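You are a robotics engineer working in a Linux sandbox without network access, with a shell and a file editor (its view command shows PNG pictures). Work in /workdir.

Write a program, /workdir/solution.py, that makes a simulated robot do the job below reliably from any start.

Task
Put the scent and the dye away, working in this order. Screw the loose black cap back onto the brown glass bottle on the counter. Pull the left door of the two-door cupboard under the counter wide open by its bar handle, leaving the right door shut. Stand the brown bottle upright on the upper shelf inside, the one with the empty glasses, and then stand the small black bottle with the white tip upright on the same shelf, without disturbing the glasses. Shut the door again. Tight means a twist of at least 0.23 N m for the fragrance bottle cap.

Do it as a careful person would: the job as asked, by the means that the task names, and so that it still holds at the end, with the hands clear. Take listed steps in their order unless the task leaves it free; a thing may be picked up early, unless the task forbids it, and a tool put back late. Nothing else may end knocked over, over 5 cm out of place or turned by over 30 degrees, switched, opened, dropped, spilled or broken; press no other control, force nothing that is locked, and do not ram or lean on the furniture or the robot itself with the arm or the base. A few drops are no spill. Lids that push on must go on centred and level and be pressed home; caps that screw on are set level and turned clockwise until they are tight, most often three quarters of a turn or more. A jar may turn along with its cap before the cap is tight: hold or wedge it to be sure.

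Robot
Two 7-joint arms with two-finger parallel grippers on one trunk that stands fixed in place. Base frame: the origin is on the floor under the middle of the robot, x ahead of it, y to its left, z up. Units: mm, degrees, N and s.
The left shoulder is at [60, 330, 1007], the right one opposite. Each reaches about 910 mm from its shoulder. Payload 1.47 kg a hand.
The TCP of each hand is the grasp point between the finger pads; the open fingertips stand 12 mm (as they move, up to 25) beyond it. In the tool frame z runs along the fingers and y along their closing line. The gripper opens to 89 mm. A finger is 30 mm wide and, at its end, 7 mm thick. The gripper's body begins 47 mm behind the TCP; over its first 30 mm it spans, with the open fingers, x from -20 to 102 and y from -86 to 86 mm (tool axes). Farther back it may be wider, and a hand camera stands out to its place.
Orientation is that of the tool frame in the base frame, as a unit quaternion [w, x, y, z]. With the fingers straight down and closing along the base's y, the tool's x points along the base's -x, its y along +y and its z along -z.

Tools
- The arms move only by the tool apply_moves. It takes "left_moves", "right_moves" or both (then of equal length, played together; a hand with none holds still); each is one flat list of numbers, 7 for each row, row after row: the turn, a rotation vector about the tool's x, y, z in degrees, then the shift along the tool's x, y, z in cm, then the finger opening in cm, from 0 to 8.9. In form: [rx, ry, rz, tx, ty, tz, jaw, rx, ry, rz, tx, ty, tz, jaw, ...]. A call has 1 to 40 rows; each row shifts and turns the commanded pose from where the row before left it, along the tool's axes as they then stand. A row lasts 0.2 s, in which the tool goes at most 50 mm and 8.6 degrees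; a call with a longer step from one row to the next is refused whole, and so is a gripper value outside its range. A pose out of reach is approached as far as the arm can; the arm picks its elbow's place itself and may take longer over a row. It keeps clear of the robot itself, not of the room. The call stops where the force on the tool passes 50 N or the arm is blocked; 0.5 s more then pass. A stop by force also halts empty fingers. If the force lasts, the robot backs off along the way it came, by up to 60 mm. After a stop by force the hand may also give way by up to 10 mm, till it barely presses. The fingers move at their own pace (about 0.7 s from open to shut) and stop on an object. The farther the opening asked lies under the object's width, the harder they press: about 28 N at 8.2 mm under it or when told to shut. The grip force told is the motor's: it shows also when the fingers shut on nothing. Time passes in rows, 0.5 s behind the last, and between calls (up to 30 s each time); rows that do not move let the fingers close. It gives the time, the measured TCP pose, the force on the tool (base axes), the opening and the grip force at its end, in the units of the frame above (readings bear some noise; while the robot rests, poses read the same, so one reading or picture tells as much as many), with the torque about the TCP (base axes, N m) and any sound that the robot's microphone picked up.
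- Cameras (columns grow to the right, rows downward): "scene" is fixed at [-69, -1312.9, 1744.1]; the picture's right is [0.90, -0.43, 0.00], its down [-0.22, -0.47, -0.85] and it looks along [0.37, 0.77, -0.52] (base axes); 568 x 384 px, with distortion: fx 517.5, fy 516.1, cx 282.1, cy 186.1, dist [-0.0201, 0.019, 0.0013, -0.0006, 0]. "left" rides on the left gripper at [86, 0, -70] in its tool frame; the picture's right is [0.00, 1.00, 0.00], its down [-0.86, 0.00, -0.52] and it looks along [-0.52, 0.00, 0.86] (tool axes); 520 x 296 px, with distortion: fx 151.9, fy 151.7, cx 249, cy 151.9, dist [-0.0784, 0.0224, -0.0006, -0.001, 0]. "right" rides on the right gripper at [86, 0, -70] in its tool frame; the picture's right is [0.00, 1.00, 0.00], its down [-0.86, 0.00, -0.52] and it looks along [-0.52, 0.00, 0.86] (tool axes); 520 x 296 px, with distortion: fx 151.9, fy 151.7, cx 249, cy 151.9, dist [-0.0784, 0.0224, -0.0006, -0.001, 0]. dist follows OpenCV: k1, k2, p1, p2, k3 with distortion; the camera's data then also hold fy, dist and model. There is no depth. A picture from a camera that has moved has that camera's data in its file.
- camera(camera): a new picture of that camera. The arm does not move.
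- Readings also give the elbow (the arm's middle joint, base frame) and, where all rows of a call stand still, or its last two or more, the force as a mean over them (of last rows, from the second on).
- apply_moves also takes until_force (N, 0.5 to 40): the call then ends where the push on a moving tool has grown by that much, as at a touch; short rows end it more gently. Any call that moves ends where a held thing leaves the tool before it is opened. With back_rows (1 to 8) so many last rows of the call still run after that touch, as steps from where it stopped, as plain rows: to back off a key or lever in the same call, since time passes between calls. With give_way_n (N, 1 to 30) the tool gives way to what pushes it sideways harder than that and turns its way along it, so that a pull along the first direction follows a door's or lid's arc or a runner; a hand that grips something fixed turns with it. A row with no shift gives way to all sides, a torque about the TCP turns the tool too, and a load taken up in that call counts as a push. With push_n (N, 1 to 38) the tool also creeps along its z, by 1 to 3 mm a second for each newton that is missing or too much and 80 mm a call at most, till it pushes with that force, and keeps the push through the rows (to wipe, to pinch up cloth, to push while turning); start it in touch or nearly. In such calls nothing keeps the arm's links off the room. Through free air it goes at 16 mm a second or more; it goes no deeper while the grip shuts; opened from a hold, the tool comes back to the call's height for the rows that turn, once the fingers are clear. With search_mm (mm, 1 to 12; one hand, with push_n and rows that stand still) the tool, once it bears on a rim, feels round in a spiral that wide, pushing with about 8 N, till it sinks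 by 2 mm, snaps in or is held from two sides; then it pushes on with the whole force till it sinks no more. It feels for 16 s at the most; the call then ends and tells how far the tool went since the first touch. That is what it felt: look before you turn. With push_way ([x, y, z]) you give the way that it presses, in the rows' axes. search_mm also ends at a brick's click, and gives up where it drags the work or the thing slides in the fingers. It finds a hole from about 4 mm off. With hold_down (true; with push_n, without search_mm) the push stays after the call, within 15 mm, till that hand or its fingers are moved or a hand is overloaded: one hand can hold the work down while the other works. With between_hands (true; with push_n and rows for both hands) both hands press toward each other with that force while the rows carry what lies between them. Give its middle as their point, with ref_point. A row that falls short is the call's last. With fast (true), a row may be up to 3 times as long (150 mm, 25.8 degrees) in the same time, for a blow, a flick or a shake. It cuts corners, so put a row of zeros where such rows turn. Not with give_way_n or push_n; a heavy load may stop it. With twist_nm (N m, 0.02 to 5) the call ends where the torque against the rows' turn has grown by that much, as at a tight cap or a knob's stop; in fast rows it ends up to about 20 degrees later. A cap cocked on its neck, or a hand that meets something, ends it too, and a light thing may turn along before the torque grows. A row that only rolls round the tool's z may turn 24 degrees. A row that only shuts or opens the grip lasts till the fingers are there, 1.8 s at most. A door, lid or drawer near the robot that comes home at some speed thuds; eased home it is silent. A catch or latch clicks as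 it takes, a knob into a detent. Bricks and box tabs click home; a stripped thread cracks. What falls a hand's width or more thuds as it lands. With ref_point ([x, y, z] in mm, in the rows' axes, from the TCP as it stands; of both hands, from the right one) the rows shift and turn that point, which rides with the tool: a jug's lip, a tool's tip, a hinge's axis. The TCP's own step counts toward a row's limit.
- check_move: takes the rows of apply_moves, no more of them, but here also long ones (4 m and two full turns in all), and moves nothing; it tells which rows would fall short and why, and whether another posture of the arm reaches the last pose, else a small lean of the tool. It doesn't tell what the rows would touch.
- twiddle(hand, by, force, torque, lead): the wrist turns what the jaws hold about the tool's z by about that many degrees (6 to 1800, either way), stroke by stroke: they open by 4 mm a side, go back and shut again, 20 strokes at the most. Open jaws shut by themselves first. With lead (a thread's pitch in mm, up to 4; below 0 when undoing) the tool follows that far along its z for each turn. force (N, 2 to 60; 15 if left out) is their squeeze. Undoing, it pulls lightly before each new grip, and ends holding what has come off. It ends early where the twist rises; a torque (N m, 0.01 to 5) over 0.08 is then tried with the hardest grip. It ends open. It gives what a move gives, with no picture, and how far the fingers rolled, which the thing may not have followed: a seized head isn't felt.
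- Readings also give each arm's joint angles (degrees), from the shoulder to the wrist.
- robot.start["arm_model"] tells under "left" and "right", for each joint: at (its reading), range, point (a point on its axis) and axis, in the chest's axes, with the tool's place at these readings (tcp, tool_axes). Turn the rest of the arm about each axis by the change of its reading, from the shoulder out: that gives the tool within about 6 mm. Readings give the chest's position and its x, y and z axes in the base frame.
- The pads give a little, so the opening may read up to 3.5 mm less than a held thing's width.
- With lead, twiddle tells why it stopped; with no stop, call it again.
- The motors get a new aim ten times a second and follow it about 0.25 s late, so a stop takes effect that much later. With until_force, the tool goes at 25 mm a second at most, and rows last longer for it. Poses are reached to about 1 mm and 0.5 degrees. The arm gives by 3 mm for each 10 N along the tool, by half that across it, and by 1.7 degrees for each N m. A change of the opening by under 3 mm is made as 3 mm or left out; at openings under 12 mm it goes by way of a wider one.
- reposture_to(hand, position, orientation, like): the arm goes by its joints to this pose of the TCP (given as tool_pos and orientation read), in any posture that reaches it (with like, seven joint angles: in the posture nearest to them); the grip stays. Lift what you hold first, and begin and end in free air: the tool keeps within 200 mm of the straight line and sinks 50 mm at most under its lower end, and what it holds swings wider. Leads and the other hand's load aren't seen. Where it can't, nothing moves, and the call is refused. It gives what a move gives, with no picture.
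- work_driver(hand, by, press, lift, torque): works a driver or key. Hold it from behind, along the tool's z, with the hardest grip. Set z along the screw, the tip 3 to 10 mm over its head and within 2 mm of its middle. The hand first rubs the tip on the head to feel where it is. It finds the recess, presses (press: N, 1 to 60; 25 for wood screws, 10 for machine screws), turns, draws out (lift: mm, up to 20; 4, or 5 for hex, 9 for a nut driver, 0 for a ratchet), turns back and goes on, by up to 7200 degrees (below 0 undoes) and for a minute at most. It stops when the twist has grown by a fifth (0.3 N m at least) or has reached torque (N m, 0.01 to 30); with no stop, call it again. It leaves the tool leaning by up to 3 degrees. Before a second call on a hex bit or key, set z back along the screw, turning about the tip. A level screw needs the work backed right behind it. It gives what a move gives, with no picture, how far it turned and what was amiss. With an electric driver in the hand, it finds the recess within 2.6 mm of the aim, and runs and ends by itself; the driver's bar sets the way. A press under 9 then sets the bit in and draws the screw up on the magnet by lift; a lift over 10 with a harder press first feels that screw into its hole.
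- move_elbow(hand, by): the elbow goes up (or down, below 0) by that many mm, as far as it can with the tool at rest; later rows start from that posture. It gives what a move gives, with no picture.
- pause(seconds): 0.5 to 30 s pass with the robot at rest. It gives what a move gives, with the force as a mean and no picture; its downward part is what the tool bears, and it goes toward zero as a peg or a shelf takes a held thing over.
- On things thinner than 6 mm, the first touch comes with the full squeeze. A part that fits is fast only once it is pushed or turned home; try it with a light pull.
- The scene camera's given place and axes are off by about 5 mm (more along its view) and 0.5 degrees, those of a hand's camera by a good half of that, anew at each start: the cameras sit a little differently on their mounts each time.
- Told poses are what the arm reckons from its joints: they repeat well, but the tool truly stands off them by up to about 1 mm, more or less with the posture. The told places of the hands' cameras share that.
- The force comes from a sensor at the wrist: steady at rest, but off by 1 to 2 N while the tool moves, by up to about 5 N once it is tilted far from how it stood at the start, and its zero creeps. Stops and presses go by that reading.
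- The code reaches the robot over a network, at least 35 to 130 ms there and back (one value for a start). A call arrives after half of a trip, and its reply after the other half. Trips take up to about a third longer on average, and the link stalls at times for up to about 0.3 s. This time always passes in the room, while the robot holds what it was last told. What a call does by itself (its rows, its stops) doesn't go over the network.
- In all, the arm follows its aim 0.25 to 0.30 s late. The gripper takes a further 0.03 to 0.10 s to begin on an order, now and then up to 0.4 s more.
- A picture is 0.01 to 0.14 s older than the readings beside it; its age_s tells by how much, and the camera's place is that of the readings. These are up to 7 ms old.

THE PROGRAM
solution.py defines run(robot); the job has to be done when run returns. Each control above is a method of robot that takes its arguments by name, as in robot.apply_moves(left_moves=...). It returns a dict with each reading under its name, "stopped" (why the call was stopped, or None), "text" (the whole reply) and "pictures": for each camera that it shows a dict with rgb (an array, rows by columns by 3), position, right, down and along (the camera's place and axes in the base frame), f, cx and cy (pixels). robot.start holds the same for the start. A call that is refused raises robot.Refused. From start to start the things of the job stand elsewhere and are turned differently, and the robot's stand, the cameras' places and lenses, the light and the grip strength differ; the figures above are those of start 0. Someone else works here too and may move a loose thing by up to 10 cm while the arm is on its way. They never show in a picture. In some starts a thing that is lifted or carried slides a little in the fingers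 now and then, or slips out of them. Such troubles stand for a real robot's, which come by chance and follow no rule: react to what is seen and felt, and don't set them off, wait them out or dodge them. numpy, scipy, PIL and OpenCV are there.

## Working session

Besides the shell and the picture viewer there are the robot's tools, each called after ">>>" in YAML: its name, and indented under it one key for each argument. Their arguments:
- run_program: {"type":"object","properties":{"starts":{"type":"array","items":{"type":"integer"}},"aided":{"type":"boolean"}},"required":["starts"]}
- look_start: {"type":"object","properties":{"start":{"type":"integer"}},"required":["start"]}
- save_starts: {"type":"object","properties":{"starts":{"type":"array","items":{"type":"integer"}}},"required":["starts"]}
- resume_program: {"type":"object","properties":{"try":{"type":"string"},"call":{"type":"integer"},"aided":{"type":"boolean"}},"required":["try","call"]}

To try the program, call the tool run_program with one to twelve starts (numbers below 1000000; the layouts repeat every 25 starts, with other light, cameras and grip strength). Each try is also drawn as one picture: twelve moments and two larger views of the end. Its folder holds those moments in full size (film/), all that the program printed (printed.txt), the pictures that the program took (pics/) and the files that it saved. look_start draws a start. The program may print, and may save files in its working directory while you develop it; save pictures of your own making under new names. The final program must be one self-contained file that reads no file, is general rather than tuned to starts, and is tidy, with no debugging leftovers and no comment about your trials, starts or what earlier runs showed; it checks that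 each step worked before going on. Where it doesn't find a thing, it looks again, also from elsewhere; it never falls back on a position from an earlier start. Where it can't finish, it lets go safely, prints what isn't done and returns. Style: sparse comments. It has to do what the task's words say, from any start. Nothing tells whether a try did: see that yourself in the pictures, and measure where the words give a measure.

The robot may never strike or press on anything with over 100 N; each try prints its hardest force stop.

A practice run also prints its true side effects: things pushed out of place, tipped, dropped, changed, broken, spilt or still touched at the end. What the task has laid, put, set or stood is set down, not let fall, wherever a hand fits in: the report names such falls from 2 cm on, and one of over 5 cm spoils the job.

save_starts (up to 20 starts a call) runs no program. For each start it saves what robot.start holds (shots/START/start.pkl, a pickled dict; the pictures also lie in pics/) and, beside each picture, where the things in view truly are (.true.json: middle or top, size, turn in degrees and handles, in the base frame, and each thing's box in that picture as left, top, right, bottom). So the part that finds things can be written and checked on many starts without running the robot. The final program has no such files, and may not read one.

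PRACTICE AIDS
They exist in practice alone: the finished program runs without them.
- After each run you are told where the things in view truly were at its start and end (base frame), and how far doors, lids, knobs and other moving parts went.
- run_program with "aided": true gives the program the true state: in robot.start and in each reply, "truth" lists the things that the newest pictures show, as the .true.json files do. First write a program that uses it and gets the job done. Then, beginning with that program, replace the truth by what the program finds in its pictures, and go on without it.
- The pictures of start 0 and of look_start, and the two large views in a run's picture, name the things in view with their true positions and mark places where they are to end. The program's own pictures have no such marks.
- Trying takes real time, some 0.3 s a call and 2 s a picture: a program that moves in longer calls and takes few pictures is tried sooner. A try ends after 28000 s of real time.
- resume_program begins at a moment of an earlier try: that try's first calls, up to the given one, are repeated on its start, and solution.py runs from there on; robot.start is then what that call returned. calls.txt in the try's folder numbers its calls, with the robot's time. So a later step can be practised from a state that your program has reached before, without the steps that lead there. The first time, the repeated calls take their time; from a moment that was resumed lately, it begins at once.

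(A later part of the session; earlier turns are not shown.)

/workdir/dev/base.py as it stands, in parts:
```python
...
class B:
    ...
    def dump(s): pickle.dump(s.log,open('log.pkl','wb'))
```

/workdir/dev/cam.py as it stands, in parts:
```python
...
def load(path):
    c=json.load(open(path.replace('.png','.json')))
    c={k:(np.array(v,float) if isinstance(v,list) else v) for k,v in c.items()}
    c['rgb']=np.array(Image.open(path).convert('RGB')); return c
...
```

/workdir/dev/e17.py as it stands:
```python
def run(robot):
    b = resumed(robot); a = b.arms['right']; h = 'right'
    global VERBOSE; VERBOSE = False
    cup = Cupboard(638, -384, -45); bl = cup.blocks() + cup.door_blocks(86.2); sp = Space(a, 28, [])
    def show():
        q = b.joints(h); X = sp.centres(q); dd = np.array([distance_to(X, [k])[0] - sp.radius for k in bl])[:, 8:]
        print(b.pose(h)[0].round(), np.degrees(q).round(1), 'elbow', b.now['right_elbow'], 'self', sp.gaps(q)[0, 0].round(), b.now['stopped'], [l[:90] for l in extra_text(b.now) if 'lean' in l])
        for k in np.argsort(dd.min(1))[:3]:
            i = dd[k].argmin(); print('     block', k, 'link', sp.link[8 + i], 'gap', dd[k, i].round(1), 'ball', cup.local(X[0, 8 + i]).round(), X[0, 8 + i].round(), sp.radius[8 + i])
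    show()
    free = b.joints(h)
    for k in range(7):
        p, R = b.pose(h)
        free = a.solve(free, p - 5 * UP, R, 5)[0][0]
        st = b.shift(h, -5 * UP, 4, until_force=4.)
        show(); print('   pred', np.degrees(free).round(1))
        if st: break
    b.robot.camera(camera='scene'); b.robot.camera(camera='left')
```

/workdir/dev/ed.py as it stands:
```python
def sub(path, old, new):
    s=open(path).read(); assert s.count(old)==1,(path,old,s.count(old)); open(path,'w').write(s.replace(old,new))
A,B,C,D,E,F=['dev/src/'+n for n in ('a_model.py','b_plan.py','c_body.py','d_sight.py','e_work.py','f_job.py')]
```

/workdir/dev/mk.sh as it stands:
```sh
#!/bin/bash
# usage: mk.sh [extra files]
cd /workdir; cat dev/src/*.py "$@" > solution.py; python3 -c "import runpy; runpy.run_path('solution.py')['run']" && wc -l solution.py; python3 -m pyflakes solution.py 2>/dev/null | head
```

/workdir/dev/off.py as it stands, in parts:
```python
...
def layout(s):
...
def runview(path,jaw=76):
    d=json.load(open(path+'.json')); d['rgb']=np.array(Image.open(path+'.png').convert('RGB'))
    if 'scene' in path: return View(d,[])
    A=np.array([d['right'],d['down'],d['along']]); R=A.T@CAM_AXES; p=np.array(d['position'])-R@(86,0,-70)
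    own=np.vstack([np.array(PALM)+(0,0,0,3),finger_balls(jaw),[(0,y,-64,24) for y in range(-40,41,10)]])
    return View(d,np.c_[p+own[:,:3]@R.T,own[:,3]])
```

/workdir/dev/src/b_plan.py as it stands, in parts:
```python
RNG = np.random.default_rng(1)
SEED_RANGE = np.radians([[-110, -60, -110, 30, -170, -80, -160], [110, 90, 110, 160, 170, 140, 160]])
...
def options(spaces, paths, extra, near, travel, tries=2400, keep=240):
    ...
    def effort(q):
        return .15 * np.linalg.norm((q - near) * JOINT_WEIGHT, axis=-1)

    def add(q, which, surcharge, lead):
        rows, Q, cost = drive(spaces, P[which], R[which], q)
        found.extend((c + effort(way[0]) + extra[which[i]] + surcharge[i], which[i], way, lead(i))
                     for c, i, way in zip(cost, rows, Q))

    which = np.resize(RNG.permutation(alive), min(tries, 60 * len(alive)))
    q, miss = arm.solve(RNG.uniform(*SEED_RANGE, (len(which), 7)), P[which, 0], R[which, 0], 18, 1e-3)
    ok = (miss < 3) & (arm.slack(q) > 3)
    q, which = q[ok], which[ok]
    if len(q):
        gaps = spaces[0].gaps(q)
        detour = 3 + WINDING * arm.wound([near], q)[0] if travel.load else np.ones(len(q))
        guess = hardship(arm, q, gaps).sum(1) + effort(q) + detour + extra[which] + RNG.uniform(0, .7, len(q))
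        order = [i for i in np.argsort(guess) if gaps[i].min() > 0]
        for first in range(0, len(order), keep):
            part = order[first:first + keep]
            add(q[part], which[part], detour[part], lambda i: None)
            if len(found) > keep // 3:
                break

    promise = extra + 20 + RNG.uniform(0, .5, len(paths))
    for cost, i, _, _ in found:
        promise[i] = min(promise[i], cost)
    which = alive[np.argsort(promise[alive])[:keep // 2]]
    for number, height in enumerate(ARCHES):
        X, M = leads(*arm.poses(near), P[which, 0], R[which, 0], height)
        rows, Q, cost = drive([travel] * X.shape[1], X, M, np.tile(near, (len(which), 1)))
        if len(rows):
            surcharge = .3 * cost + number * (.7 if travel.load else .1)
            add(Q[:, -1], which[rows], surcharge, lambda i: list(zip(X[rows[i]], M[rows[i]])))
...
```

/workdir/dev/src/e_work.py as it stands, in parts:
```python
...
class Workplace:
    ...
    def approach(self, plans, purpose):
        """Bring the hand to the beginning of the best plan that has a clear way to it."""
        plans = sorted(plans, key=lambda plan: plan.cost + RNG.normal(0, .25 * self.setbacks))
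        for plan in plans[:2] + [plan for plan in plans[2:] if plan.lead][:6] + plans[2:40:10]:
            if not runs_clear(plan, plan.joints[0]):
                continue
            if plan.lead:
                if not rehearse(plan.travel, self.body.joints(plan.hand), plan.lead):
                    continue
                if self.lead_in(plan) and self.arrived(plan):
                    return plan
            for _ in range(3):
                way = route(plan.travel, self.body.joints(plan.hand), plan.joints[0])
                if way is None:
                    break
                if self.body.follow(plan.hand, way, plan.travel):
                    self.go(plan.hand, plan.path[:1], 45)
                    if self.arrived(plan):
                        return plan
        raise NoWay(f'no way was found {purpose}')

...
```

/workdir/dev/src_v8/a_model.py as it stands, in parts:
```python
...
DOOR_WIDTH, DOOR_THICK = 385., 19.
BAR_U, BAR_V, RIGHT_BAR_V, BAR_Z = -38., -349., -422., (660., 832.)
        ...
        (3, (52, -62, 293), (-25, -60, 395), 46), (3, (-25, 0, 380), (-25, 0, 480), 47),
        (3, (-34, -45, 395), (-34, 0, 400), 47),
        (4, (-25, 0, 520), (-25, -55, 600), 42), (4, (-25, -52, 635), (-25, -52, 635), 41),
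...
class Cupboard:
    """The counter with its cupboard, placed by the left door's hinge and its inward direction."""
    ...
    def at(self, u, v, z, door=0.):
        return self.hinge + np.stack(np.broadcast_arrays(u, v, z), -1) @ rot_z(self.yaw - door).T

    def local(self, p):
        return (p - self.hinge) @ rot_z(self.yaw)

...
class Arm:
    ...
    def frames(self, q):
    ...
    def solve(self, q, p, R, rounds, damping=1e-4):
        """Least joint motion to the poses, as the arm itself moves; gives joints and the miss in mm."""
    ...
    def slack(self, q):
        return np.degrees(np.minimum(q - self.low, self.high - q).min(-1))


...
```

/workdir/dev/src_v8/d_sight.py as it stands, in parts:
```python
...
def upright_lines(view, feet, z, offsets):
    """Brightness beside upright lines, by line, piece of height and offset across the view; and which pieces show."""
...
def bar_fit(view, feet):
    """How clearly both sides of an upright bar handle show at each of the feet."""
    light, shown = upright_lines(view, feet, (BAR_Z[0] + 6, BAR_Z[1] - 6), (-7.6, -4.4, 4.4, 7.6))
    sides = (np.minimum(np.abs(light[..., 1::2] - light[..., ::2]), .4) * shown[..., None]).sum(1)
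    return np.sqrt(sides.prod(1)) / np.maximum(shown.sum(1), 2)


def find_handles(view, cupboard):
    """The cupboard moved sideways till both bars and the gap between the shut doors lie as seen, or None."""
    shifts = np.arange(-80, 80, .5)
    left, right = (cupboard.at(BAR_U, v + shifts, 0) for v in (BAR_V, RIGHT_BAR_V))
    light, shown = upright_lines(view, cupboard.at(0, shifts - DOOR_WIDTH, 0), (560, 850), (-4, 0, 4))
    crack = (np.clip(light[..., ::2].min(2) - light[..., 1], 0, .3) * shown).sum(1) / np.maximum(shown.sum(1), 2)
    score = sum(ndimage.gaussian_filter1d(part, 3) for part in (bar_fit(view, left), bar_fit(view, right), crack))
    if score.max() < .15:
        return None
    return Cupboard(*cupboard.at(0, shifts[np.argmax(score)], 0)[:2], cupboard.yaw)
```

View /workdir/dev/a.png

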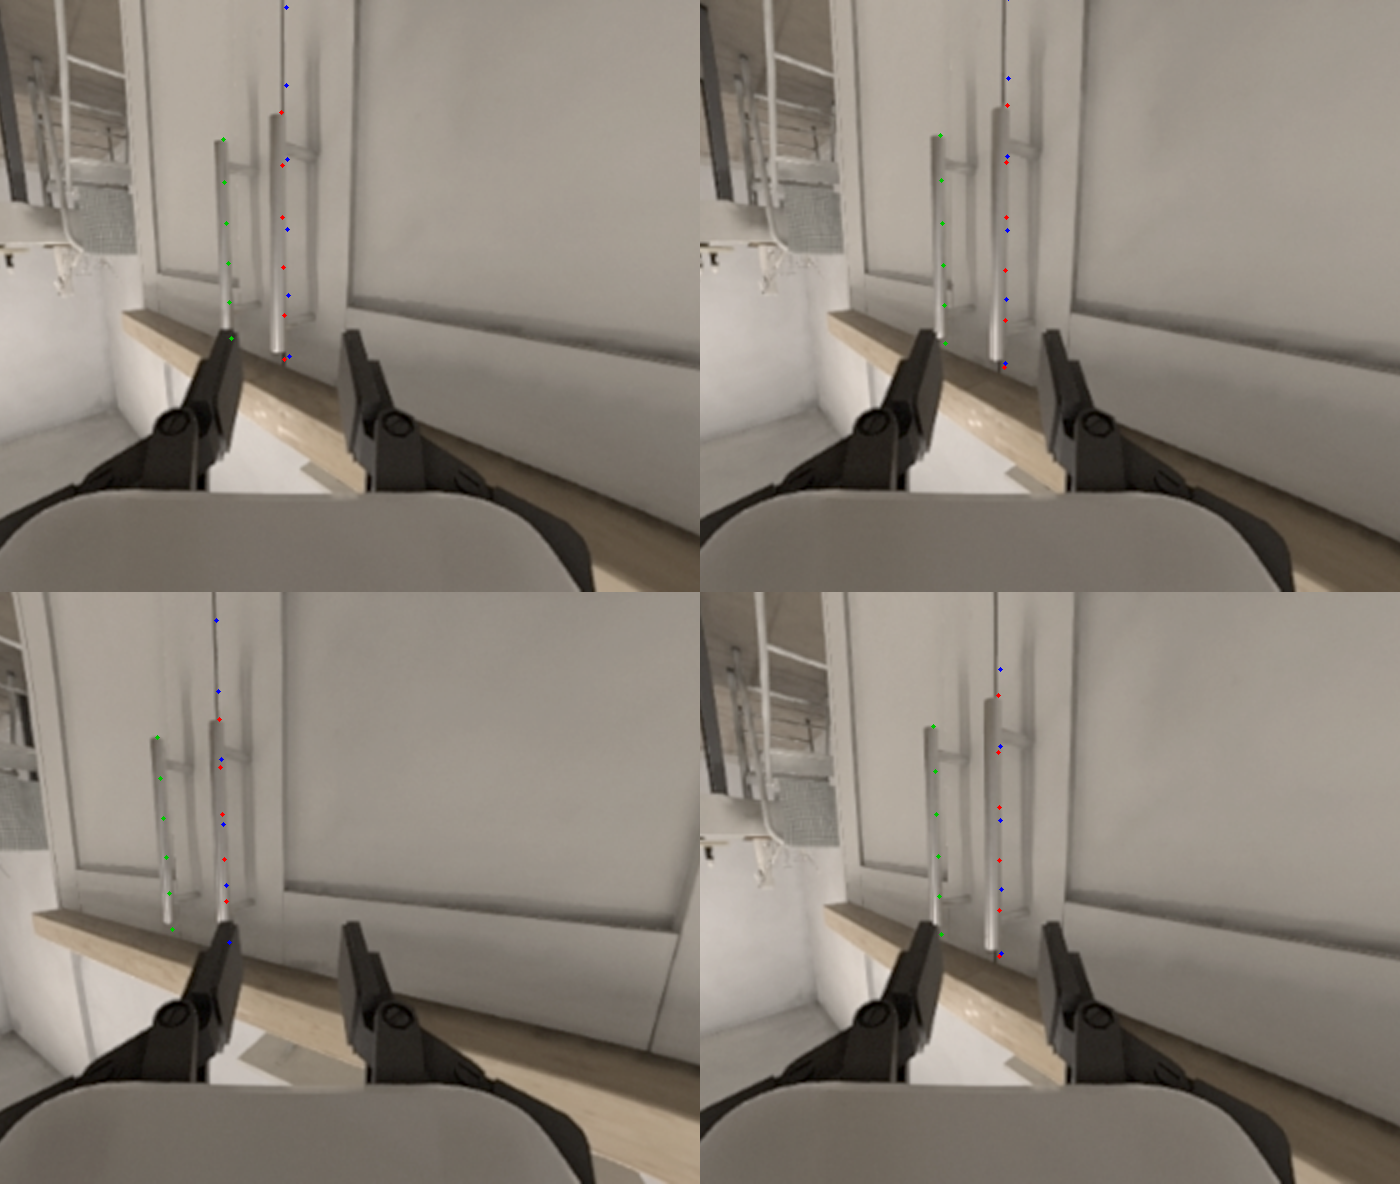

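```bash
cd /workdir; cat > dev/t28.py <<'EOF'
exec(open('dev/off.py').read())
import re,os
L={s:layout(s)[1] for s in range(25)}; D=[]
for run in sorted(glob.glob('runs/04[3-9]_*')+glob.glob('runs/05[068]_*')):
    cup=L[int(run.split('start')[1])%25]; got=0
    for f in sorted(glob.glob(run+'/pics/*_right.json')+glob.glob(run+'/pics/*_left.json'))[2:]:
        d=json.load(open(f)); c=cup.local(np.array(d['position'])); to=cup.at(BAR_U,BAR_V,780)-d['position']
        near=c[0]<-60 and np.linalg.norm(to)<330 and to@d['along']>.7*np.linalg.norm(to) and c[2]<1000
        if not near:
            if got and c[2]>1000 and 'right' in f: break
            continue
        got+=1
        if got>5: break
        v=runview(f[:-5],42); shifts=np.arange(-160,160,.5); P=[]
        for du in (-5,0,5):
            cu=Cupboard(*cup.at(du,0,0)[:2],cup.yaw)
            left,right=(cu.at(BAR_U,x+shifts,0) for x in (BAR_V,RIGHT_BAR_V))
            light,shown=upright_lines(v,cu.at(0,shifts-DOOR_WIDTH,0),(560,850),(-4,0,4))
            crack=(np.clip(light[...,::2].min(2)-light[...,1],0,.3)*shown).sum(1)/np.maximum(shown.sum(1),2)
            P.append([ndimage.gaussian_filter1d(p,3) for p in (bar_fit(v,left),bar_fit(v,right),crack)])
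        D.append((f[5:-5],c,np.array(P)))
pickle.dump(D,open('/tmp/handles.pkl','wb')); print(len(D))
EOF
cat > dev/t29.py <<'EOF'
import pickle,numpy as np
D=pickle.load(open('/tmp/handles.pkl','rb')); sh=np.arange(-160,160,.5)
F={'sum':lambda l,r,c:l+r+c,'geo+c/2':lambda l,r,c:2*np.sqrt(l*r)+c/2,'geo+c':lambda l,r,c:2*np.sqrt(l*r)+c,'min':lambda l,r,c:2*np.minimum(l,r)+c/2,'mix':lambda l,r,c:(l+r+c)/2+np.minimum(l,r),'mix2':lambda l,r,c:(l+r+c)/2+np.minimum(l,r)+np.minimum(np.minimum(l,r),c)/2,'geo':lambda l,r,c:2*np.sqrt(l*r)}
for k,f in F.items():
    R=[]
    for name,c,P in D:
        for p in P:
            s=f(*p); t=s[np.abs(sh)<=14].max(); o=s[(np.abs(sh)>14)&(np.abs(sh)<110)].max(); R.append((t/o,t,name,sh[np.abs(sh)>14][s[np.abs(sh)>14].argmax()]))
    R.sort(); r=np.array([x[0] for x in R]); print(k,'ratio',np.percentile(r,(0,1,5,25,50)).round(2),'n<1',(r<1).sum(),'true',np.percentile([x[1] for x in R],(0,1,5,50)).round(2),[(x[2][:-6].replace('/pics',''),x[3].item()) for x in R[:4]])
EOF
python3 dev/t28.py; python3 dev/t29.py
```

```text
81
sum ratio [0.74 0.79 0.97 1.57 2.38] n<1 14 true [0.19 0.21 0.25 0.38] [('058_start442/136', 71.0), ('058_start492/136', 78.0), ('058_start442/131', 70.5), ('058_start442/136', 67.0)]
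geo+c/2 ratio [1.08 1.25 1.36 1.89 2.35] n<1 0 true [0.19 0.21 0.23 0.29] [('056_start317/124', -14.5), ('058_start492/146', 66.0), ('049_start23417/134', -14.5), ('058_start492/136', 65.5)]
geo+c ratio [0.88 0.94 1.15 1.84 2.84] n<1 5 true [0.19 0.21 0.25 0.37] [('058_start442/136', 70.5), ('058_start442/131', 70.0), ('058_start492/136', 78.0), ('058_start442/136', 67.0)]
min ratio [1.25 1.28 1.45 2.   2.37] n<1 0 true [0.17 0.19 0.21 0.28] [('058_start492/146', 33.5), ('058_start442/136', -17.0), ('056_start317/124', 59.0), ('058_start492/136', 66.5)]
mix ratio [1.13 1.26 1.39 1.95 2.36] n<1 0 true [0.18 0.2  0.22 0.28] [('056_start317/124', -14.5), ('058_start442/136', 71.0), ('058_start492/146', 33.5), ('058_start492/136', 66.5)]
mix2 ratio [1.12 1.24 1.42 1.95 2.48] n<1 0 true [0.18 0.21 0.23 0.32] [('056_start317/124', -14.5), ('047_start217/117', 74.0), ('058_start442/136', 71.0), ('058_start492/136', 78.0)]
geo ratio [1.05 1.1  1.25 1.6  1.79] n<1 0 true [0.14 0.14 0.16 0.21] [('048_start222/108', 14.5), ('048_start222/108', 14.5), ('056_start317/124', -14.5), ('048_start231/136', 15.0)]
```

```bash
cd /workdir; python3 - <<'EOF'
import pickle,collections
D=pickle.load(open('/tmp/handles.pkl','rb')); print(sorted(collections.Counter(int(d[0].split('start')[1].split('/')[0])%25 for d in D).items()))
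exec(open('dev/ed.py').read())
sub(D,"""    left, right = (cupboard.at(BAR_U, v + shifts, 0) for v in (BAR_V, RIGHT_BAR_V))
""","""    bars = [bar_fit(view, cupboard.at(BAR_U, v + shifts, 0)) for v in (BAR_V, RIGHT_BAR_V)]
""")
sub(D,"""    score = sum(ndimage.gaussian_filter1d(part, 3) for part in (bar_fit(view, left), bar_fit(view, right), crack))
    if score.max() < .15:
""","""    score = 2 * ndimage.gaussian_filter1d(bars, 3).min(0) + ndimage.gaussian_filter1d(crack, 3) / 2
    if score.max() < .12:
""")
EOF
ls runs | grep -c "^04[3-9]\|^05[068]"; ls runs/047_start20{0,1}/pics | head -0; grep -n "survey\|to the handle\|w1[01]\.[0-9]/\|> right to the bottle\|> right to set" runs/058_start367/log.txt | cut -c1-170; sed -i 's/Cupboard(638, -384, -45); bl = cup.blocks() + cup.door_blocks(86.2); sp = Space(a, 28, \[\])/Cupboard(638, -384, -45); bl = cup.blocks() + cup.door_blocks(86.2); sp = Space(a, 45, [])/; s/st = b.shift(h, -5 \* UP, 4, until_force=4.)/st = b.shift(h, -3.9 * UP, 4, until_force=4.)/' dev/e17.py; sed -i 's/        if st: break/        if st or "lean" in b.now["text"]: break/; s/range(7)/range(9)/' dev/e17.py; dev/mk.sh dev/dbg.py dev/e17.py
```

```text
[(0, 3), (1, 2), (2, 2), (3, 2), (4, 2), (5, 1), (6, 4), (7, 6), (8, 2), (9, 1), (11, 3), (12, 3), (13, 4), (14, 3), (15, 3), (16, 2), (17, 21), (18, 2), (19, 4), (20, 3), (21, 2), (22, 3), (23, 2), (24, 1)]
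103
1:   survey (array([ 628.3, -389.3,    0. ]), -44.3) {'bottle': [471.0, -820.3], 'dye': [671.7, -635.9], 'cap': [415.5, -731.7]}
8:  > right to the bottle n295 cost 1.1 lead True tag 28 q [-44.   9.  18. 107. -72.  66. 107.] dev 2.5
20:  > right to set the bottle down n307 cost 4.5 lead True tag [ 514. -599.  910.] q [-31.  14.  24. 115. -70.  78. 127.] dev 2.6
30:  > right to the bottle n222 cost 1.2 lead True tag -90 q [-46.  11.  17.  86.  -3.  83. 107.] dev 1.4
100:  > right to set the bottle down n344 cost 5.2 lead True tag [ 535. -535.  910.] q [-41.   8.  19.  95.  -2.  78. 116.] dev 0.7
103:  > right to set the bottle down n344 cost 5.0 lead True tag [ 535. -535.  910.] q [-42.   6.  17.  96.   2.  76. 113.] dev 0.4
124:  > right to the handle n46 cost 2.8 lead False tag [-45.   0. 180.  20.  20. 765.   0.] q [-51.  29.  57. 150. -89.  95. -12.] dev 1.6
127:   #109 t199.3 apply_ r1  p[363.0, -605.9, 766.6] F[2.9, 1.3, 0.7] T[0.08, -0.05, 0.09] w11.6/28 
128:   #110 t204.1 apply_ r20  p[406.6, -127.6, 767.0] F[7.0, -9.7, 3.5] T[0.19, 0.19, -0.22] w11.3/28 
149:  > right to the bottle n268 cost 7.2 lead False tag 20 q [-85.  -2.  23. 137. -89. -62.  48.] dev 18.0
192:  > right to set the bottle down n6 cost 7.7 lead False tag [ 495. -640.  520.] q [ -66.   89.   39.  139. -168.  120.  148.] dev 3.4
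203:  > right to set the bottle down n191 cost 4.2 lead False tag [ 487. -637.  910.] q [ -78.   70.   94.  120. -122.  136.  124.] dev 3.5
211:   survey (array([ 635.6, -391.8,    0. ]), -44.8) {'dye': [682.0, -636.5], 'bottle': [490.0, -638.2]}
213:  > right to the bottle n285 cost 0.4 lead True tag  q [-82.  74. 125. 104. -97. 131. 104.] dev 0.3
247:  > right to the bottle n258 cost 7.3 lead False tag 28 q [ -77.   82.  120.  130. -128.  145.  102.] dev 3.7
261:  > right to set the bottle down n18 cost 4.2 lead True tag [ 467. -668.  520.] q [ -74.   91.   46.  139. -160.  117.  146.] dev 0.8
329:  > right to set the dye down n12 cost 5.1 lead False tag [ 608. -526.  520.] q [  3.  77.   1. 130.  33. -76.  16.] dev 2.1
2224 solution.pyls: cannot access 'runs/047_start200/pics': No such file or directory
ls: cannot access 'runs/047_start201/pics': No such file or directory
```

>>> resume_program:
  try: "058_start367"
  call: 172

```text
start 367: the program ran to its end; ended at 344 s after 6 calls; force stops 0; side effects: oil lemon tipped; picture: runs/059_start367/film.png
truly, at the start (base frame, mm): lemon fragrance bottle middle [468.0, -823.0, 960.0], turned 115.0 degrees; left wax counter cupboard door middle [508.0, -527.0, 510.0], turned to 0.0 degrees (shut 0.0, open 94.0); dye bottle middle [678.0, -636.0, 954.0], turned -135.0 degrees
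truly, at the end (base frame, mm): lemon fragrance bottle middle [514.0, -712.0, 542.0], turned -162.0 degrees; left wax counter cupboard door middle [487.0, -265.0, 510.0], turned to 85.9 degrees (shut 0.0, open 94.0); dye bottle middle [678.0, -636.0, 954.0], turned -135.0 degrees; fragrance bottle cap middle [526.0, -756.0, 541.0], turned -167.0 degrees; candle glass middle [653.0, -747.0, 565.0], turned 65.0 degrees; candle glass middle [575.0, -839.0, 565.0], turned 85.0 degrees; candle glass middle [738.0, -676.0, 565.0], turned 45.0 degrees; candle glass middle [370.0, -860.0, 565.0], turned 5.0 degrees; candle glass middle [483.0, -917.0, 565.0], turned 105.0 degrees; right wax counter cupboard door middle [235.0, -800.0, 510.0], turned to 0.0 degrees (shut 0.0, open 94.0); soy wax slab middle [618.0, -627.0, 258.0], turned -131.0 degrees; candle glass middle [778.0, -849.0, 565.0], turned -135.0 degrees; candle glass middle [672.0, -955.0, 565.0], turned -135.0 degrees; candle glass middle [293.0, -952.0, 565.0], turned 25.0 degrees; soy wax slab middle [614.0, -631.0, 222.0], turned -134.0 degrees; candle glass middle [406.0, -1009.0, 565.0], turned 125.0 degrees
truly, parts that move: left wax counter cupboard door turns from 0 (shut) to 94 (open) degrees: 0 at the start, 0 to 87.5 on the way, 85.9 at the end; right wax counter cupboard door turns from 0 (shut) to 94 (open) degrees: 0 at the start, 0 to 0 on the way, 0 at the end; top wax counter drawer slides from 0 (shut) to 475 (open) mm: 0 at the start, 0 to 0 on the way, 0 at the end; second wax counter drawer slides from 0 (shut) to 475 (open) mm: 0 at the start, 0 to 0 on the way, 0 at the end
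[ 495. -640.  591.] [ -69.8   80.1   36.9  120.3 -168.1   91.8  145.8] elbow [191.9, -596.9, 1015.9] self 79.0 None []
     block 0 link 3 gap -1.6 ball [ -95. -408.  912.] [ 282. -605.  912.] 57.0
     block 4 link 3 gap 29.2 ball [-106. -446.  890.] [ 248. -625.  890.] 57.0
     block 3 link 3 gap 47.3 ball [ -95. -408.  912.] [ 282. -605.  912.] 57.0
[ 495. -640.  587.] [ -69.4   80.6   36.7  119.8 -168.2   91.9  146. ] elbow [192.8, -596.0, 1013.1] self 79.0 None []
     block 0 link 3 gap -2.0 ball [ -95. -406.  909.] [ 283. -604.  909.] 57.0
     block 4 link 3 gap 26.7 ball [-105. -444.  887.] [ 249. -624.  887.] 57.0
     block 3 link 3 gap 45.8 ball [ -95. -406.  909.] [ 283. -604.  909.] 57.0
   pred [ -69.5   80.8   36.5  119.5 -168.4   91.8  146. ]
[ 495. -640.  583.] [ -69.1   81.2   36.3  119.1 -168.4   91.9  146.2] elbow [195.2, -595.0, 1009.9] self 79.0 None []
     block 0 link 3 gap -2.3 ball [ -95. -406.  906.] [ 284. -604.  906.] 57.0
     block 4 link 3 gap 24.2 ball [-105. -444.  883.] [ 250. -624.  883.] 57.0
     block 5 link 7 gap 42.9 ball [  99. -262.  570.] [ 523. -639.  570.] 7.0
   pred [ -69.2   81.4   36.3  119.1 -168.6   91.9  146.2]
[ 495. -640.  580.] [ -68.8   81.6   36.1  118.5 -168.5   91.8  146.4] elbow [196.1, -594.8, 1007.8] self 79.0 None []
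     block 0 link 3 gap -2.9 ball [ -94. -405.  903.] [ 285. -604.  903.] 57.0
     block 4 link 3 gap 22.3 ball [-105. -443.  881.] [ 251. -623.  881.] 57.0
     block 5 link 7 gap 40.3 ball [  85. -310.  567.] [ 479. -663.  567.] 7.0
   pred [ -68.9   81.9   36.   118.4 -168.8   91.8  146.3]
[ 496. -642.  579.] [ -68.6   81.9   35.8  117.8 -168.7   91.7  146.6] elbow [197.0, -594.0, 1005.9] self 79.0 None ['the right forearm leant on something, up to 23 N']
     block 0 link 3 gap -3.7 ball [ -93. -405.  901.] [ 285. -605.  901.] 57.0
     block 4 link 3 gap 20.8 ball [-104. -443.  879.] [ 251. -624.  879.] 57.0
     block 5 link 7 gap 38.4 ball [  87. -312.  565.] [ 479. -666.  565.] 7.0
   pred [ -68.7   82.4   35.8  117.8 -169.    91.7  146.4]
```

```bash
cd /workdir; cat > dev/t30.py <<'EOF'
exec(open('dev/off.py').read())
d,cup,th,arms=layout(17); a=arms['right']
def report(qd):
    q=np.radians(qd); o,R=a.frames(q); print(qd, 'tcp', o[0,7].round(1))
    for link in (3,4):
        for nm,(u,z) in {'top edge':(-40,910),'low edge':(-40,870)}.items():
            E=cup.at(u,np.arange(-520,-200,20.),z); X=(E-o[0,link])@R[0,link]+a.points[link]-a.shoulder
            r=np.hypot(X[:,0]+25,X[:,1])
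            if link==3: print('  ',nm,[f'{x.round().astype(int).tolist()}:{k:.0f}' for x,k in zip(X,r) if k<85])
report([-70.8,82.7,43.3,117.5,-162.1,85.8,139.5])
report([-68.8,81.6,36.1,118.5,-168.5,91.8,146.4])
report([-68.6,81.9,35.8,117.8,-168.7,91.7,146.6])
EOF
python3 dev/t30.py; python3 - <<'EOF'
import json
for t in json.load(open('/workdir/shots/17/pics/000_scene.true.json'))['things']: print({k:v for k,v in t.items() if k!='box'})
EOF
```

```text
[-70.8, 82.7, 43.3, 117.5, -162.1, 85.8, 139.5] tcp [ 523.7 -613.8  583.2]
   top edge ['[-92, -45, 342]:80', '[-89, -31, 356]:71', '[-87, -17, 370]:64', '[-85, -3, 384]:60', '[-82, 11, 398]:58', '[-80, 25, 413]:60', '[-78, 38, 427]:65', '[-75, 52, 441]:72', '[-73, 66, 455]:82']
   low edge ['[-96, -44, 398]:83', '[-93, -30, 412]:75', '[-91, -17, 426]:68', '[-89, -3, 441]:64', '[-86, 11, 455]:62', '[-84, 25, 469]:64', '[-82, 39, 483]:69', '[-79, 53, 498]:76', '[-77, 67, 512]:85']
[-68.8, 81.6, 36.1, 118.5, -168.5, 91.8, 146.4] tcp [ 495.4 -640.2  580.2]
   top edge ['[-93, -41, 341]:79', '[-91, -25, 354]:70', '[-88, -10, 366]:64', '[-86, 6, 379]:61', '[-84, 21, 391]:62', '[-81, 37, 403]:67', '[-79, 52, 416]:75']
   low edge ['[-98, -33, 397]:80', '[-96, -17, 409]:73', '[-94, -2, 422]:69', '[-91, 14, 434]:68', '[-89, 29, 447]:70', '[-87, 45, 459]:76', '[-84, 60, 472]:85']
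[-68.6, 81.9, 35.8, 117.8, -168.7, 91.7, 146.6] tcp [ 495.8 -643.2  578.3]
   top edge ['[-92, -40, 340]:78', '[-90, -24, 353]:69', '[-87, -9, 365]:63', '[-85, 7, 378]:60', '[-82, 22, 390]:62', '[-80, 38, 402]:67', '[-78, 54, 415]:75']
   low edge ['[-97, -32, 396]:79', '[-95, -16, 409]:72', '[-92, -1, 421]:67', '[-90, 15, 433]:67', '[-88, 30, 446]:70', '[-85, 46, 458]:76', '[-83, 61, 470]:84']
{'name': 'lemon fragrance bottle', 'centre': [468.0, -823.0, 960.0], 'size': [47.0, 47.0, 100.0], 'yaw': 115.0, 'tilt': 0, 'foot_top_z': [910.0, 1010.0]}
{'name': 'left wax counter cupboard door', 'centre': [508.0, -527.0, 510.0], 'handles': [[364.0, -604.0, 746.0]], 'moves': 'turns', 'axis': [0.0, 0.0, -1.0], 'pivot': [638.0, -384.0, 509.0], 'now': 0.0, 'shut_open': [0.0, 94.0]}
{'name': 'dye bottle', 'centre': [678.0, -636.0, 954.0], 'size': [28.0, 28.0, 89.0], 'yaw': -135.0, 'tilt': 0, 'foot_top_z': [910.0, 999.0]}
```

```bash
cd /workdir; python3 - <<'EOF'
exec(open('dev/ed.py').read())
sub(A,"(3, (-34, -45, 395), (-34, 0, 400), 47),","(3, (-39, -40, 390), (-39, 5, 388), 47), (3, (-33, 0, 435), (-33, 0, 435), 47),")
sub(B,"""    which = np.resize(RNG.permutation(alive), min(tries, 60 * len(alive)))
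    q, miss = arm.solve(RNG.uniform(*SEED_RANGE, (len(which), 7)), P[which, 0], R[which, 0], 18, 1e-3)
    ok = (miss < 3) & (arm.slack(q) > 3)
    q, which = q[ok], which[ok]
    if len(q):
        gaps = spaces[0].gaps(q)
""","""    for _ in range(3):
        which = np.resize(RNG.permutation(alive), min(tries, 60 * len(alive)))
        q, miss = arm.solve(RNG.uniform(*SEED_RANGE, (len(which), 7)), P[which, 0], R[which, 0], 18, 1e-3)
        ok = (miss < 3) & (arm.slack(q) > 3)
        if not ok.any():
            break
        q, which, gaps = q[ok], which[ok], spaces[0].gaps(q[ok])
""")
sub(B,"""            if len(found) > keep // 3:
                break
""","""            if len(found) > keep // 3:
                break
        if not 0 < len(found) < keep // 10:
            break
""")
EOF
sed -n '/^def options/,/^def rehearse/p' dev/src/b_plan.py | sed -n 22,46p; n=$(grep -n "Trouble" runs/058_start407/log.txt | head -1 | cut -d: -f1); awk '/to the neck/{f=1} f' runs/058_start407/log.txt | head -24 | cut -c1-165; echo ...; sed -n "$((n-6)),$((n+26))p" runs/058_start407/log.txt | cut -c1-165
```

```text
                     for c, i, way in zip(cost, rows, Q))

    for _ in range(3):
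        which = np.resize(RNG.permutation(alive), min(tries, 60 * len(alive)))
        q, miss = arm.solve(RNG.uniform(*SEED_RANGE, (len(which), 7)), P[which, 0], R[which, 0], 18, 1e-3)
        ok = (miss < 3) & (arm.slack(q) > 3)
        if not ok.any():
            break
        q, which, gaps = q[ok], which[ok], spaces[0].gaps(q[ok])
        detour = 3 + WINDING * arm.wound([near], q)[0] if travel.load else np.ones(len(q))
        guess = hardship(arm, q, gaps).sum(1) + effort(q) + detour + extra[which] + RNG.uniform(0, .7, len(q))
        order = [i for i in np.argsort(guess) if gaps[i].min() > 0]
        for first in range(0, len(order), keep):
            part = order[first:first + keep]
            add(q[part], which[part], detour[part], lambda i: None)
            if len(found) > keep // 3:
                break
        if not 0 < len(found) < keep // 10:
            break

    promise = extra + 20 + RNG.uniform(0, .5, len(paths))
    for cost, i, _, _ in found:
        promise[i] = min(promise[i], cost)
    which = alive[np.argsort(promise[alive])[:keep // 2]]
    for number, height in enumerate(ARCHES):
  > right to the neck n116 cost 0.4 lead True tag 248.0 q [ 69.  37. -68.  70.  34.  94.  83.] dev 1.6
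   fit open bottle [ 1.7 -5.1 -0.9] 0.41
   look 44 bottle {'dye': [610.9, 131.5], 'bottle': [575.4, -69.4]}
   #45 t88.5 apply_ r2  p[577.2, -66.0, 1051.7] F[0.2, 0.0, 0.8] T[0.01, 0.0, 0.0] w27.6/26 
   #46 t89.5 pause r {'seconds': 0.5} p[577.1, -66.0, 1051.7] F[0.3, -0.2, 0.7] T[0.04, 0.03, 0.0] w27.6/26 
   #47 t91.8 apply_ r17 {'until_force': 3.0} p[577.2, -65.6, 1038.5] F[-0.4, -0.1, 0.9] T[0.02, -0.04, 0.01] w27.6/26 stopped in row 9 (right hand): the force on the
   #48 t93.4 apply_ r5  p[577.4, -65.7, 1038.4] F[-1.0, 0.1, 5.3] T[0.02, 0.0, 0.0] w27.6/26 
   #49 t95.3 apply_ r7  p[577.2, -65.6, 1041.5] F[-0.1, 0.5, 0.3] T[-0.08, -0.02, 0.0] w27.6/26 
   #50 t96.7 apply_ r13 {'until_force': 3.0} p[577.4, -66.1, 1038.5] F[-0.1, -0.2, 0.5] T[0.04, -0.01, 0.01] w27.6/26 stopped in row 4 (right hand): the force on the
   #51 t98.3 apply_ r5  p[577.7, -66.2, 1038.4] F[-0.9, 0.0, 5.2] T[0.04, 0.0, 0.0] w27.6/26 
   #52 t100.3 apply_ r7  p[578.6, -66.8, 1041.2] F[0.1, 0.0, 0.2] T[0.0, 0.01, -0.01] w27.6/26 
   #53 t101.5 apply_ r13 {'until_force': 3.0} p[578.8, -66.2, 1038.6] F[0.2, 0.1, 1.1] T[-0.02, 0.05, 0.0] w27.6/26 stopped in row 3 (right hand): the force on the t
   #54 t103.1 apply_ r5  p[578.9, -66.3, 1038.5] F[-0.5, 0.1, 5.4] T[-0.01, 0.04, 0.0] w27.6/26 
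   #55 t105.1 apply_ r7  p[578.2, -67.5, 1041.7] F[-0.2, 0.3, 0.1] T[-0.04, -0.04, -0.01] w27.6/26 
   #56 t106.3 apply_ r13 {'until_force': 3.0} p[577.4, -67.0, 1038.5] F[0.4, 0.3, 0.6] T[-0.05, 0.08, 0.0] w27.6/26 stopped in row 3 (right hand): the force on the t
   #57 t107.9 apply_ r5  p[578.2, -67.3, 1038.4] F[0.2, 0.0, 4.4] T[0.01, 0.09, 0.0] w27.6/26 
   #58 t109.9 apply_ r7  p[577.9, -67.8, 1041.8] F[0.0, 0.4, 0.5] T[-0.07, -0.01, -0.01] w27.6/26 
   #59 t111.1 apply_ r13 {'until_force': 3.0} p[577.2, -66.9, 1038.6] F[0.0, -0.2, 0.6] T[0.01, -0.01, 0.0] w27.6/26 stopped in row 3 (right hand): the force on the 
   #60 t112.7 apply_ r5  p[577.3, -67.2, 1038.5] F[-0.3, 1.0, 5.1] T[0.01, 0.01, -0.01] w27.6/26 
   #61 t114.7 apply_ r7  p[578.1, -68.1, 1041.2] F[-0.1, 0.5, 0.6] T[-0.08, -0.02, -0.01] w27.6/26 
   #62 t116.0 apply_ r13 {'until_force': 3.0} p[578.3, -68.2, 1038.6] F[-0.3, 0.0, 1.1] T[-0.01, -0.03, 0.0] w27.6/26 stopped in row 4 (right hand): the force on the
   #63 t117.6 apply_ r5  p[578.6, -68.2, 1038.5] F[-0.8, -0.3, 5.3] T[0.06, 0.0, -0.01] w27.6/26 
   #64 t119.6 apply_ r7  p[578.4, -68.1, 1041.3] F[-0.2, 0.3, 0.1] T[-0.06, -0.04, 0.0] w27.6/26 
   #65 t120.8 apply_ r13 {'until_force': 3.0} p[578.1, -67.2, 1038.4] F[-0.2, 0.2, 0.9] T[-0.03, -0.01, 0.0] w27.6/26 stopped in row 3 (right hand): the force on the
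...
   #93 t165.9 apply_ r5  p[579.0, -68.8, 1038.1] F[-0.8, 0.3, 5.2] T[-0.01, -0.02, 0.01] w27.6/26 
   #94 t167.9 apply_ r7  p[579.1, -68.0, 1041.4] F[0.1, 0.0, -0.1] T[0.01, 0.0, 0.01] w27.6/26 
   #95 t168.7 apply_ r1  p[576.9, -66.9, 1052.6] F[0.3, 0.3, 0.0] T[-0.04, 0.03, 0.0] w27.6/26 
   #96 t169.7 pause r {'seconds': 0.5} p[576.9, -67.0, 1052.5] F[0.1, 0.2, 0.3] T[-0.04, 0.0, 0.01] w27.6/26 
   #97 t172.1 apply_ r18 {'until_force': 3.0} p[577.4, -66.6, 1038.2] F[-0.1, 0.0, 1.1] T[-0.03, -0.01, -0.01] w27.6/26 stopped in row 9 (right hand): the force on t
   #98 t173.2 apply_ r2  p[576.9, -65.8, 1068.5] F[0.0, 0.2, 0.6] T[-0.03, -0.02, 0.0] w27.6/26 
Trouble: the cap did not sink onto the neck.
   #99 t176.2 apply_ r5  p[604.2, -223.5, 962.4] F[0.2, 0.2, 0.2] T[-0.01, 0.03, 0.0] w27.6/26 
  > right to set the cap down n344 cost 5.8 lead True tag [ 604. -224.  910.] q [ 67.  36. -73.  95.  36.  75.  93.] dev 0.7
   #100 t178.6 apply_ r11 {'until_force': 4.0} p[605.3, -223.8, 938.8] F[0.1, 0.2, 0.1] T[-0.03, -0.02, 0.0] w27.6/26 stopped in row 8 (right hand): the force on the
   #101 t179.6 apply_ r1  p[605.3, -223.8, 938.8] F[0.0, 0.1, 0.2] T[-0.02, -0.03, 0.0] w47.5/0 
   #102 t180.9 apply_ r3  p[604.0, -224.0, 1008.7] F[0.0, -0.2, -0.1] T[0.03, -0.01, -0.01] w47.5/0 
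   #103 t182.1 apply_ r3  p[604.1, -222.2, 1075.2] F[-0.1, 0.1, -0.3] T[-0.01, -0.04, 0.0] w47.5/0 
   survey (array([525.1, 186.7,   0. ]), -0.2) {'dye': [614.0, 136.8], 'bottle': [568.0, -38.5], 'cap': [602.2, -226.5]}
   #107 t186.9 apply_ r4  p[598.5, -206.7, 1080.6] F[0.3, 0.2, 0.4] T[-0.03, 0.02, -0.02] w47.5/0 
   #108 t188.3 apply_ r4  p[592.5, -193.9, 1086.4] F[0.2, -0.5, -0.1] T[0.04, 0.0, 0.0] w47.5/0 
  > right to the cap n270 cost 0.3 lead True tag  q [ 79.  40. -79.  80.   8.  85.  80.] dev 1.0
   fit cap [-0.4  0.   0.7] 0.9
   fit cap [ 0.7  0.4 76. ] 0.37
   fit cap [-4.6  7.4  0.9] 0.18
   fit cap [  6.    5.6 191.9] 0.25
   fit cap [-4.5  7.9 -0.7] 0.33
   fit cap [   0.2    6.  -154.6] 0.26
   fit cap [8.1 9.  1. ] 0.3
   fit cap [   4.1    6.  -167.9] 0.48
   fit cap [1.9 9.  0.9] 0.32
   fit cap [-2.4  6.  12. ] 0.29
   fit cap [3.7 9.  0.7] 0.11
   fit cap [   5.9   -6.  -162.2] 0.21
   fit cap [3.4 7.  0.7] 0.19
   fit cap [6.  6.  5.1] 0.22
   #110 t194.8 apply_ r7  p[595.3, -261.1, 1087.2] F[0.5, 0.3, 0.0] T[-0.05, 0.06, -0.01] w47.5/0 
  > right to the cap n265 cost 0.3 lead True tag  q [ 61.  34. -76.  76.  25.  95.  95.] dev 0.8
```

```bash
cd /workdir; ls dev dev/src; wc -l dev/src/*.py; cat dev/mk.sh; ls runs | tail -15
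```

```text
dev:
a.png
b.png
base.py
cam.py
clean_057pre.py
crop.py
dbg.py
e1.py
e10.py
e11.py
e12.py
e13.py
e14.py
e15.py
e16.py
e17.py
e2.py
e3.py
e4.py
e5.py
e6.py
e7.py
e8.py
e9.py
ed.py
good_046.py
good_047.py
kin.py
kin0.py
list.py
looks.py
m0.png
m1.png
m2.png
mk.sh
mock.py
mont.py
moves.py
moves2.py
ns.py
off.py
outl.py
ov.py
shelf.py
spheres.py
src
src_v1
src_v2
src_v3
src_v3b
src_v4
src_v5
src_v6
src_v7
src_v8
summ.py
t.py
t10.py
t11.py
t12.py
t13.py
t14.py
t15.py
t16.py
t17.py
t18.py
t19.py
t2.py
t20.py
t21.py
t22.py
t23.py
t24.py
t25.py
t26.py
t27.py
t28.py
t29.py
t3.py
t30.py
t4.py
t5.py
t6.py
t7.py
t8.py
t9.py
x_move.py
x_self.py
x_tip.py

dev/src:
a_model.py
b_plan.py
c_body.py
d_sight.py
e_work.py
f_job.py
   328 dev/src/a_model.py
   191 dev/src/b_plan.py
   102 dev/src/c_body.py
   412 dev/src/d_sight.py
   547 dev/src/e_work.py
   550 dev/src/f_job.py
  2130 total
#!/bin/bash
# usage: mk.sh [extra files]
cd /workdir; cat dev/src/*.py "$@" > solution.py; python3 -c "import runpy; runpy.run_path('solution.py')['run']" && wc -l solution.py; python3 -m pyflakes solution.py 2>/dev/null | head
056_start342
057_start317
058_start367
058_start392
058_start405
058_start407
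058_start413
058_start417
058_start420
058_start421
058_start422
058_start442
058_start467
058_start492
059_start367
```

```bash
cd /workdir; export OMP_NUM_THREADS=1 OPENBLAS_NUM_THREADS=1; cp -r dev/src dev/src_v9; cat dev/mock.py | head -60; (python3 dev/mock.py 17 7 5 13 0 1 2 3 4 6 8 9 10 > /tmp/mockA.txt 2>&1 &) ; (python3 dev/mock.py 11 12 14 15 16 18 19 20 21 22 23 24 > /tmp/mockB.txt 2>&1 &)
```

```text
exec(open('dev/off.py').read())
import types, traceback, os
class Refused(Exception): pass
class Mock:
    """kinematic stand-in: least-norm arms, things attach to shut fingers"""
    Refused=Refused
    def __init__(s,start,jitter=0):
        s.d,s.cup,s.th,s.arms=layout(start); s.start=s.d
        rng=np.random.default_rng(start+1000*jitter)
        if jitter:
            for n in s.th:
                for k in range(50):
                    f=s.th[n]+np.r_[rng.uniform(-1,1,2)*80,0]
                    if s.cup.bears(f,22) and all(np.linalg.norm(f-g)>62 for m,g in s.th.items() if m!=n) and s.cup.local(f)[0]<340: s.th[n]=f; break
        s.q={h:np.radians(s.d[h+'_joint angles']) for h in HANDS}; s.w={h:89. for h in HANDS}; s.held={h:None for h in HANDS}
        s.t=0; s.n=0; s.door=0; s.pics=0; s.notes=[]; s.capped=False; s.rep=0; s.maxdoor=0; s.gap=(99,0); s.lean=0
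    def reply(s,stopped=None):
        r={'stopped':stopped,'text':'','time_s':round(s.t,1)}; s.n+=1
        for h in HANDS:
            (p,),(R,)=s.arms[h].poses(s.q[h]); x,y,z,w=Rotation.from_matrix(R).as_quat()
            r.update({h+'_tool_pos':p.round(1).tolist(),h+'_orientation':[w,x,y,z],h+'_joint angles':np.degrees(s.q[h]).round(1).tolist(),h+'_gripper_width':s.w[h],h+'_force':[0,0,s.fz(h)],h+'_wrist_torque':[0,0,getattr(s,'tq',0)],h+'_grip_force':0})
        return r
    def fz(s,h):
        if not(s.held[h] and s.held[h][0]=='cap' and np.linalg.norm((s.th['cap']-s.th['bottle'])[:2])<8): return 0
        z=s.th['cap'][2]-TOP-90
        if z<1.1: s.seated=True
        return 4 if z<-1.5 else -1.3 if z>1.5 and getattr(s,'seated',0) else 0
    def carry(s,h):
        (p,),(R,)=s.arms[h].poses(s.q[h])
        g=Space(s.arms[h],s.w[h],s.cup.blocks()+s.cup.door_blocks(s.door,['bar','door']),Space(s.arms[OTHER[h]],s.w[OTHER[h]],[]).balls(s.q[OTHER[h]])).gaps(s.q[h])[0]
        s.gap=min(s.gap,(round(float(g[:2].min()),1),s.n,int(g[:2].argmin())))
        if g[:2].min()<-8 and VERB:
            sp=Space(s.arms[h],s.w[h],[]); X=sp.centres(s.q[h]); bl=s.cup.blocks()+s.cup.door_blocks(s.door); dd=np.array([distance_to(X,[b])[0]-sp.radius for b in bl])[:,8:]; k,i=np.unravel_index(dd.argmin(),dd.shape); print("   HIT",s.n,g.round(),"block",k,"link",sp.link[8+i],dd.min().round(),np.degrees(s.q[h]).round())
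        if s.held[h] and s.held[h][0]=='bar':
            s.door=(bearing((BAR_U, BAR_V)) - bearing(s.cup.local(p + 6 * R[:, 2])) + 90) % 360 - 90; s.maxdoor=max(s.maxdoor,s.door)
        elif not s.held[h] and s.w[h]==0:
            for x in (-15,15):
                t=s.cup.local(p+R@(x,0,24.2)); a=(-bearing(t))%360-90
                if t[2]<868 and 120<np.hypot(*t[:2])<385 and s.door-8<a<s.door: s.door=max(a,0); s.firm=a<-.5
        elif s.held[h]:
            s.th[s.held[h][0]]=p+R@s.held[h][1]; s.lean=max(s.lean,np.degrees(np.arccos(min(1,(R@s.held[h][2])[2]))))
    def apply_moves(s,left_moves=None,right_moves=None,until_force=None,twist_nm=None,push_n=None):
        h='left' if left_moves else 'right'; rows=np.reshape(left_moves or right_moves,(-1,7)); a=s.arms[h]
        (p,),(R,)=a.poses(s.q[h]); s.t+=.6; stop=None
        for r in rows:
            roll=not r[[0,1,3,4,5]].any()
            assert np.linalg.norm(r[3:6])<=5 and np.linalg.norm(r[:3])<=(24 if roll else 8.6) and 0<=r[6]<=8.9,r
            p=p+R@r[3:6]*10; R=R@Rotation.from_rotvec(r[:3],degrees=True).as_matrix(); s.t+=.2
            q,miss=a.solve(s.q[h],p,R,6); s.q[h]=q[0]
            if miss[0]>3: s.notes.append(f'short{s.n}')
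            if r[6]==0 and not s.held[h] and s.w[h]>0:
                s.t+=.5; s.w[h]=0
                for n,f in s.th.items():
                    if np.linalg.norm((p+24*R[:,2]*(n=='cap')-f)[:2])<14 and -5<p[2]-f[2]<125:
                        s.w[h]=28. if p[2]-f[2]>105 else 2*SIZE[n][0]-1; s.held[h]=(n,R.T@(f-p),R.T@UP)
                if np.linalg.norm((p+6*R[:,2]-s.cup.at(BAR_U,BAR_V,0,s.door))[:2])<10 and p[2]<840: s.w[h]=11.6; s.held[h]=('bar',)
            elif r[6]>0: s.held[h]=None; s.w[h]=r[6]*10; s.tq=0
            s.carry(h)
            if until_force and getattr(s,'firm',0): stop='force'; s.firm=0; break
            if until_force and s.held[h]:
```

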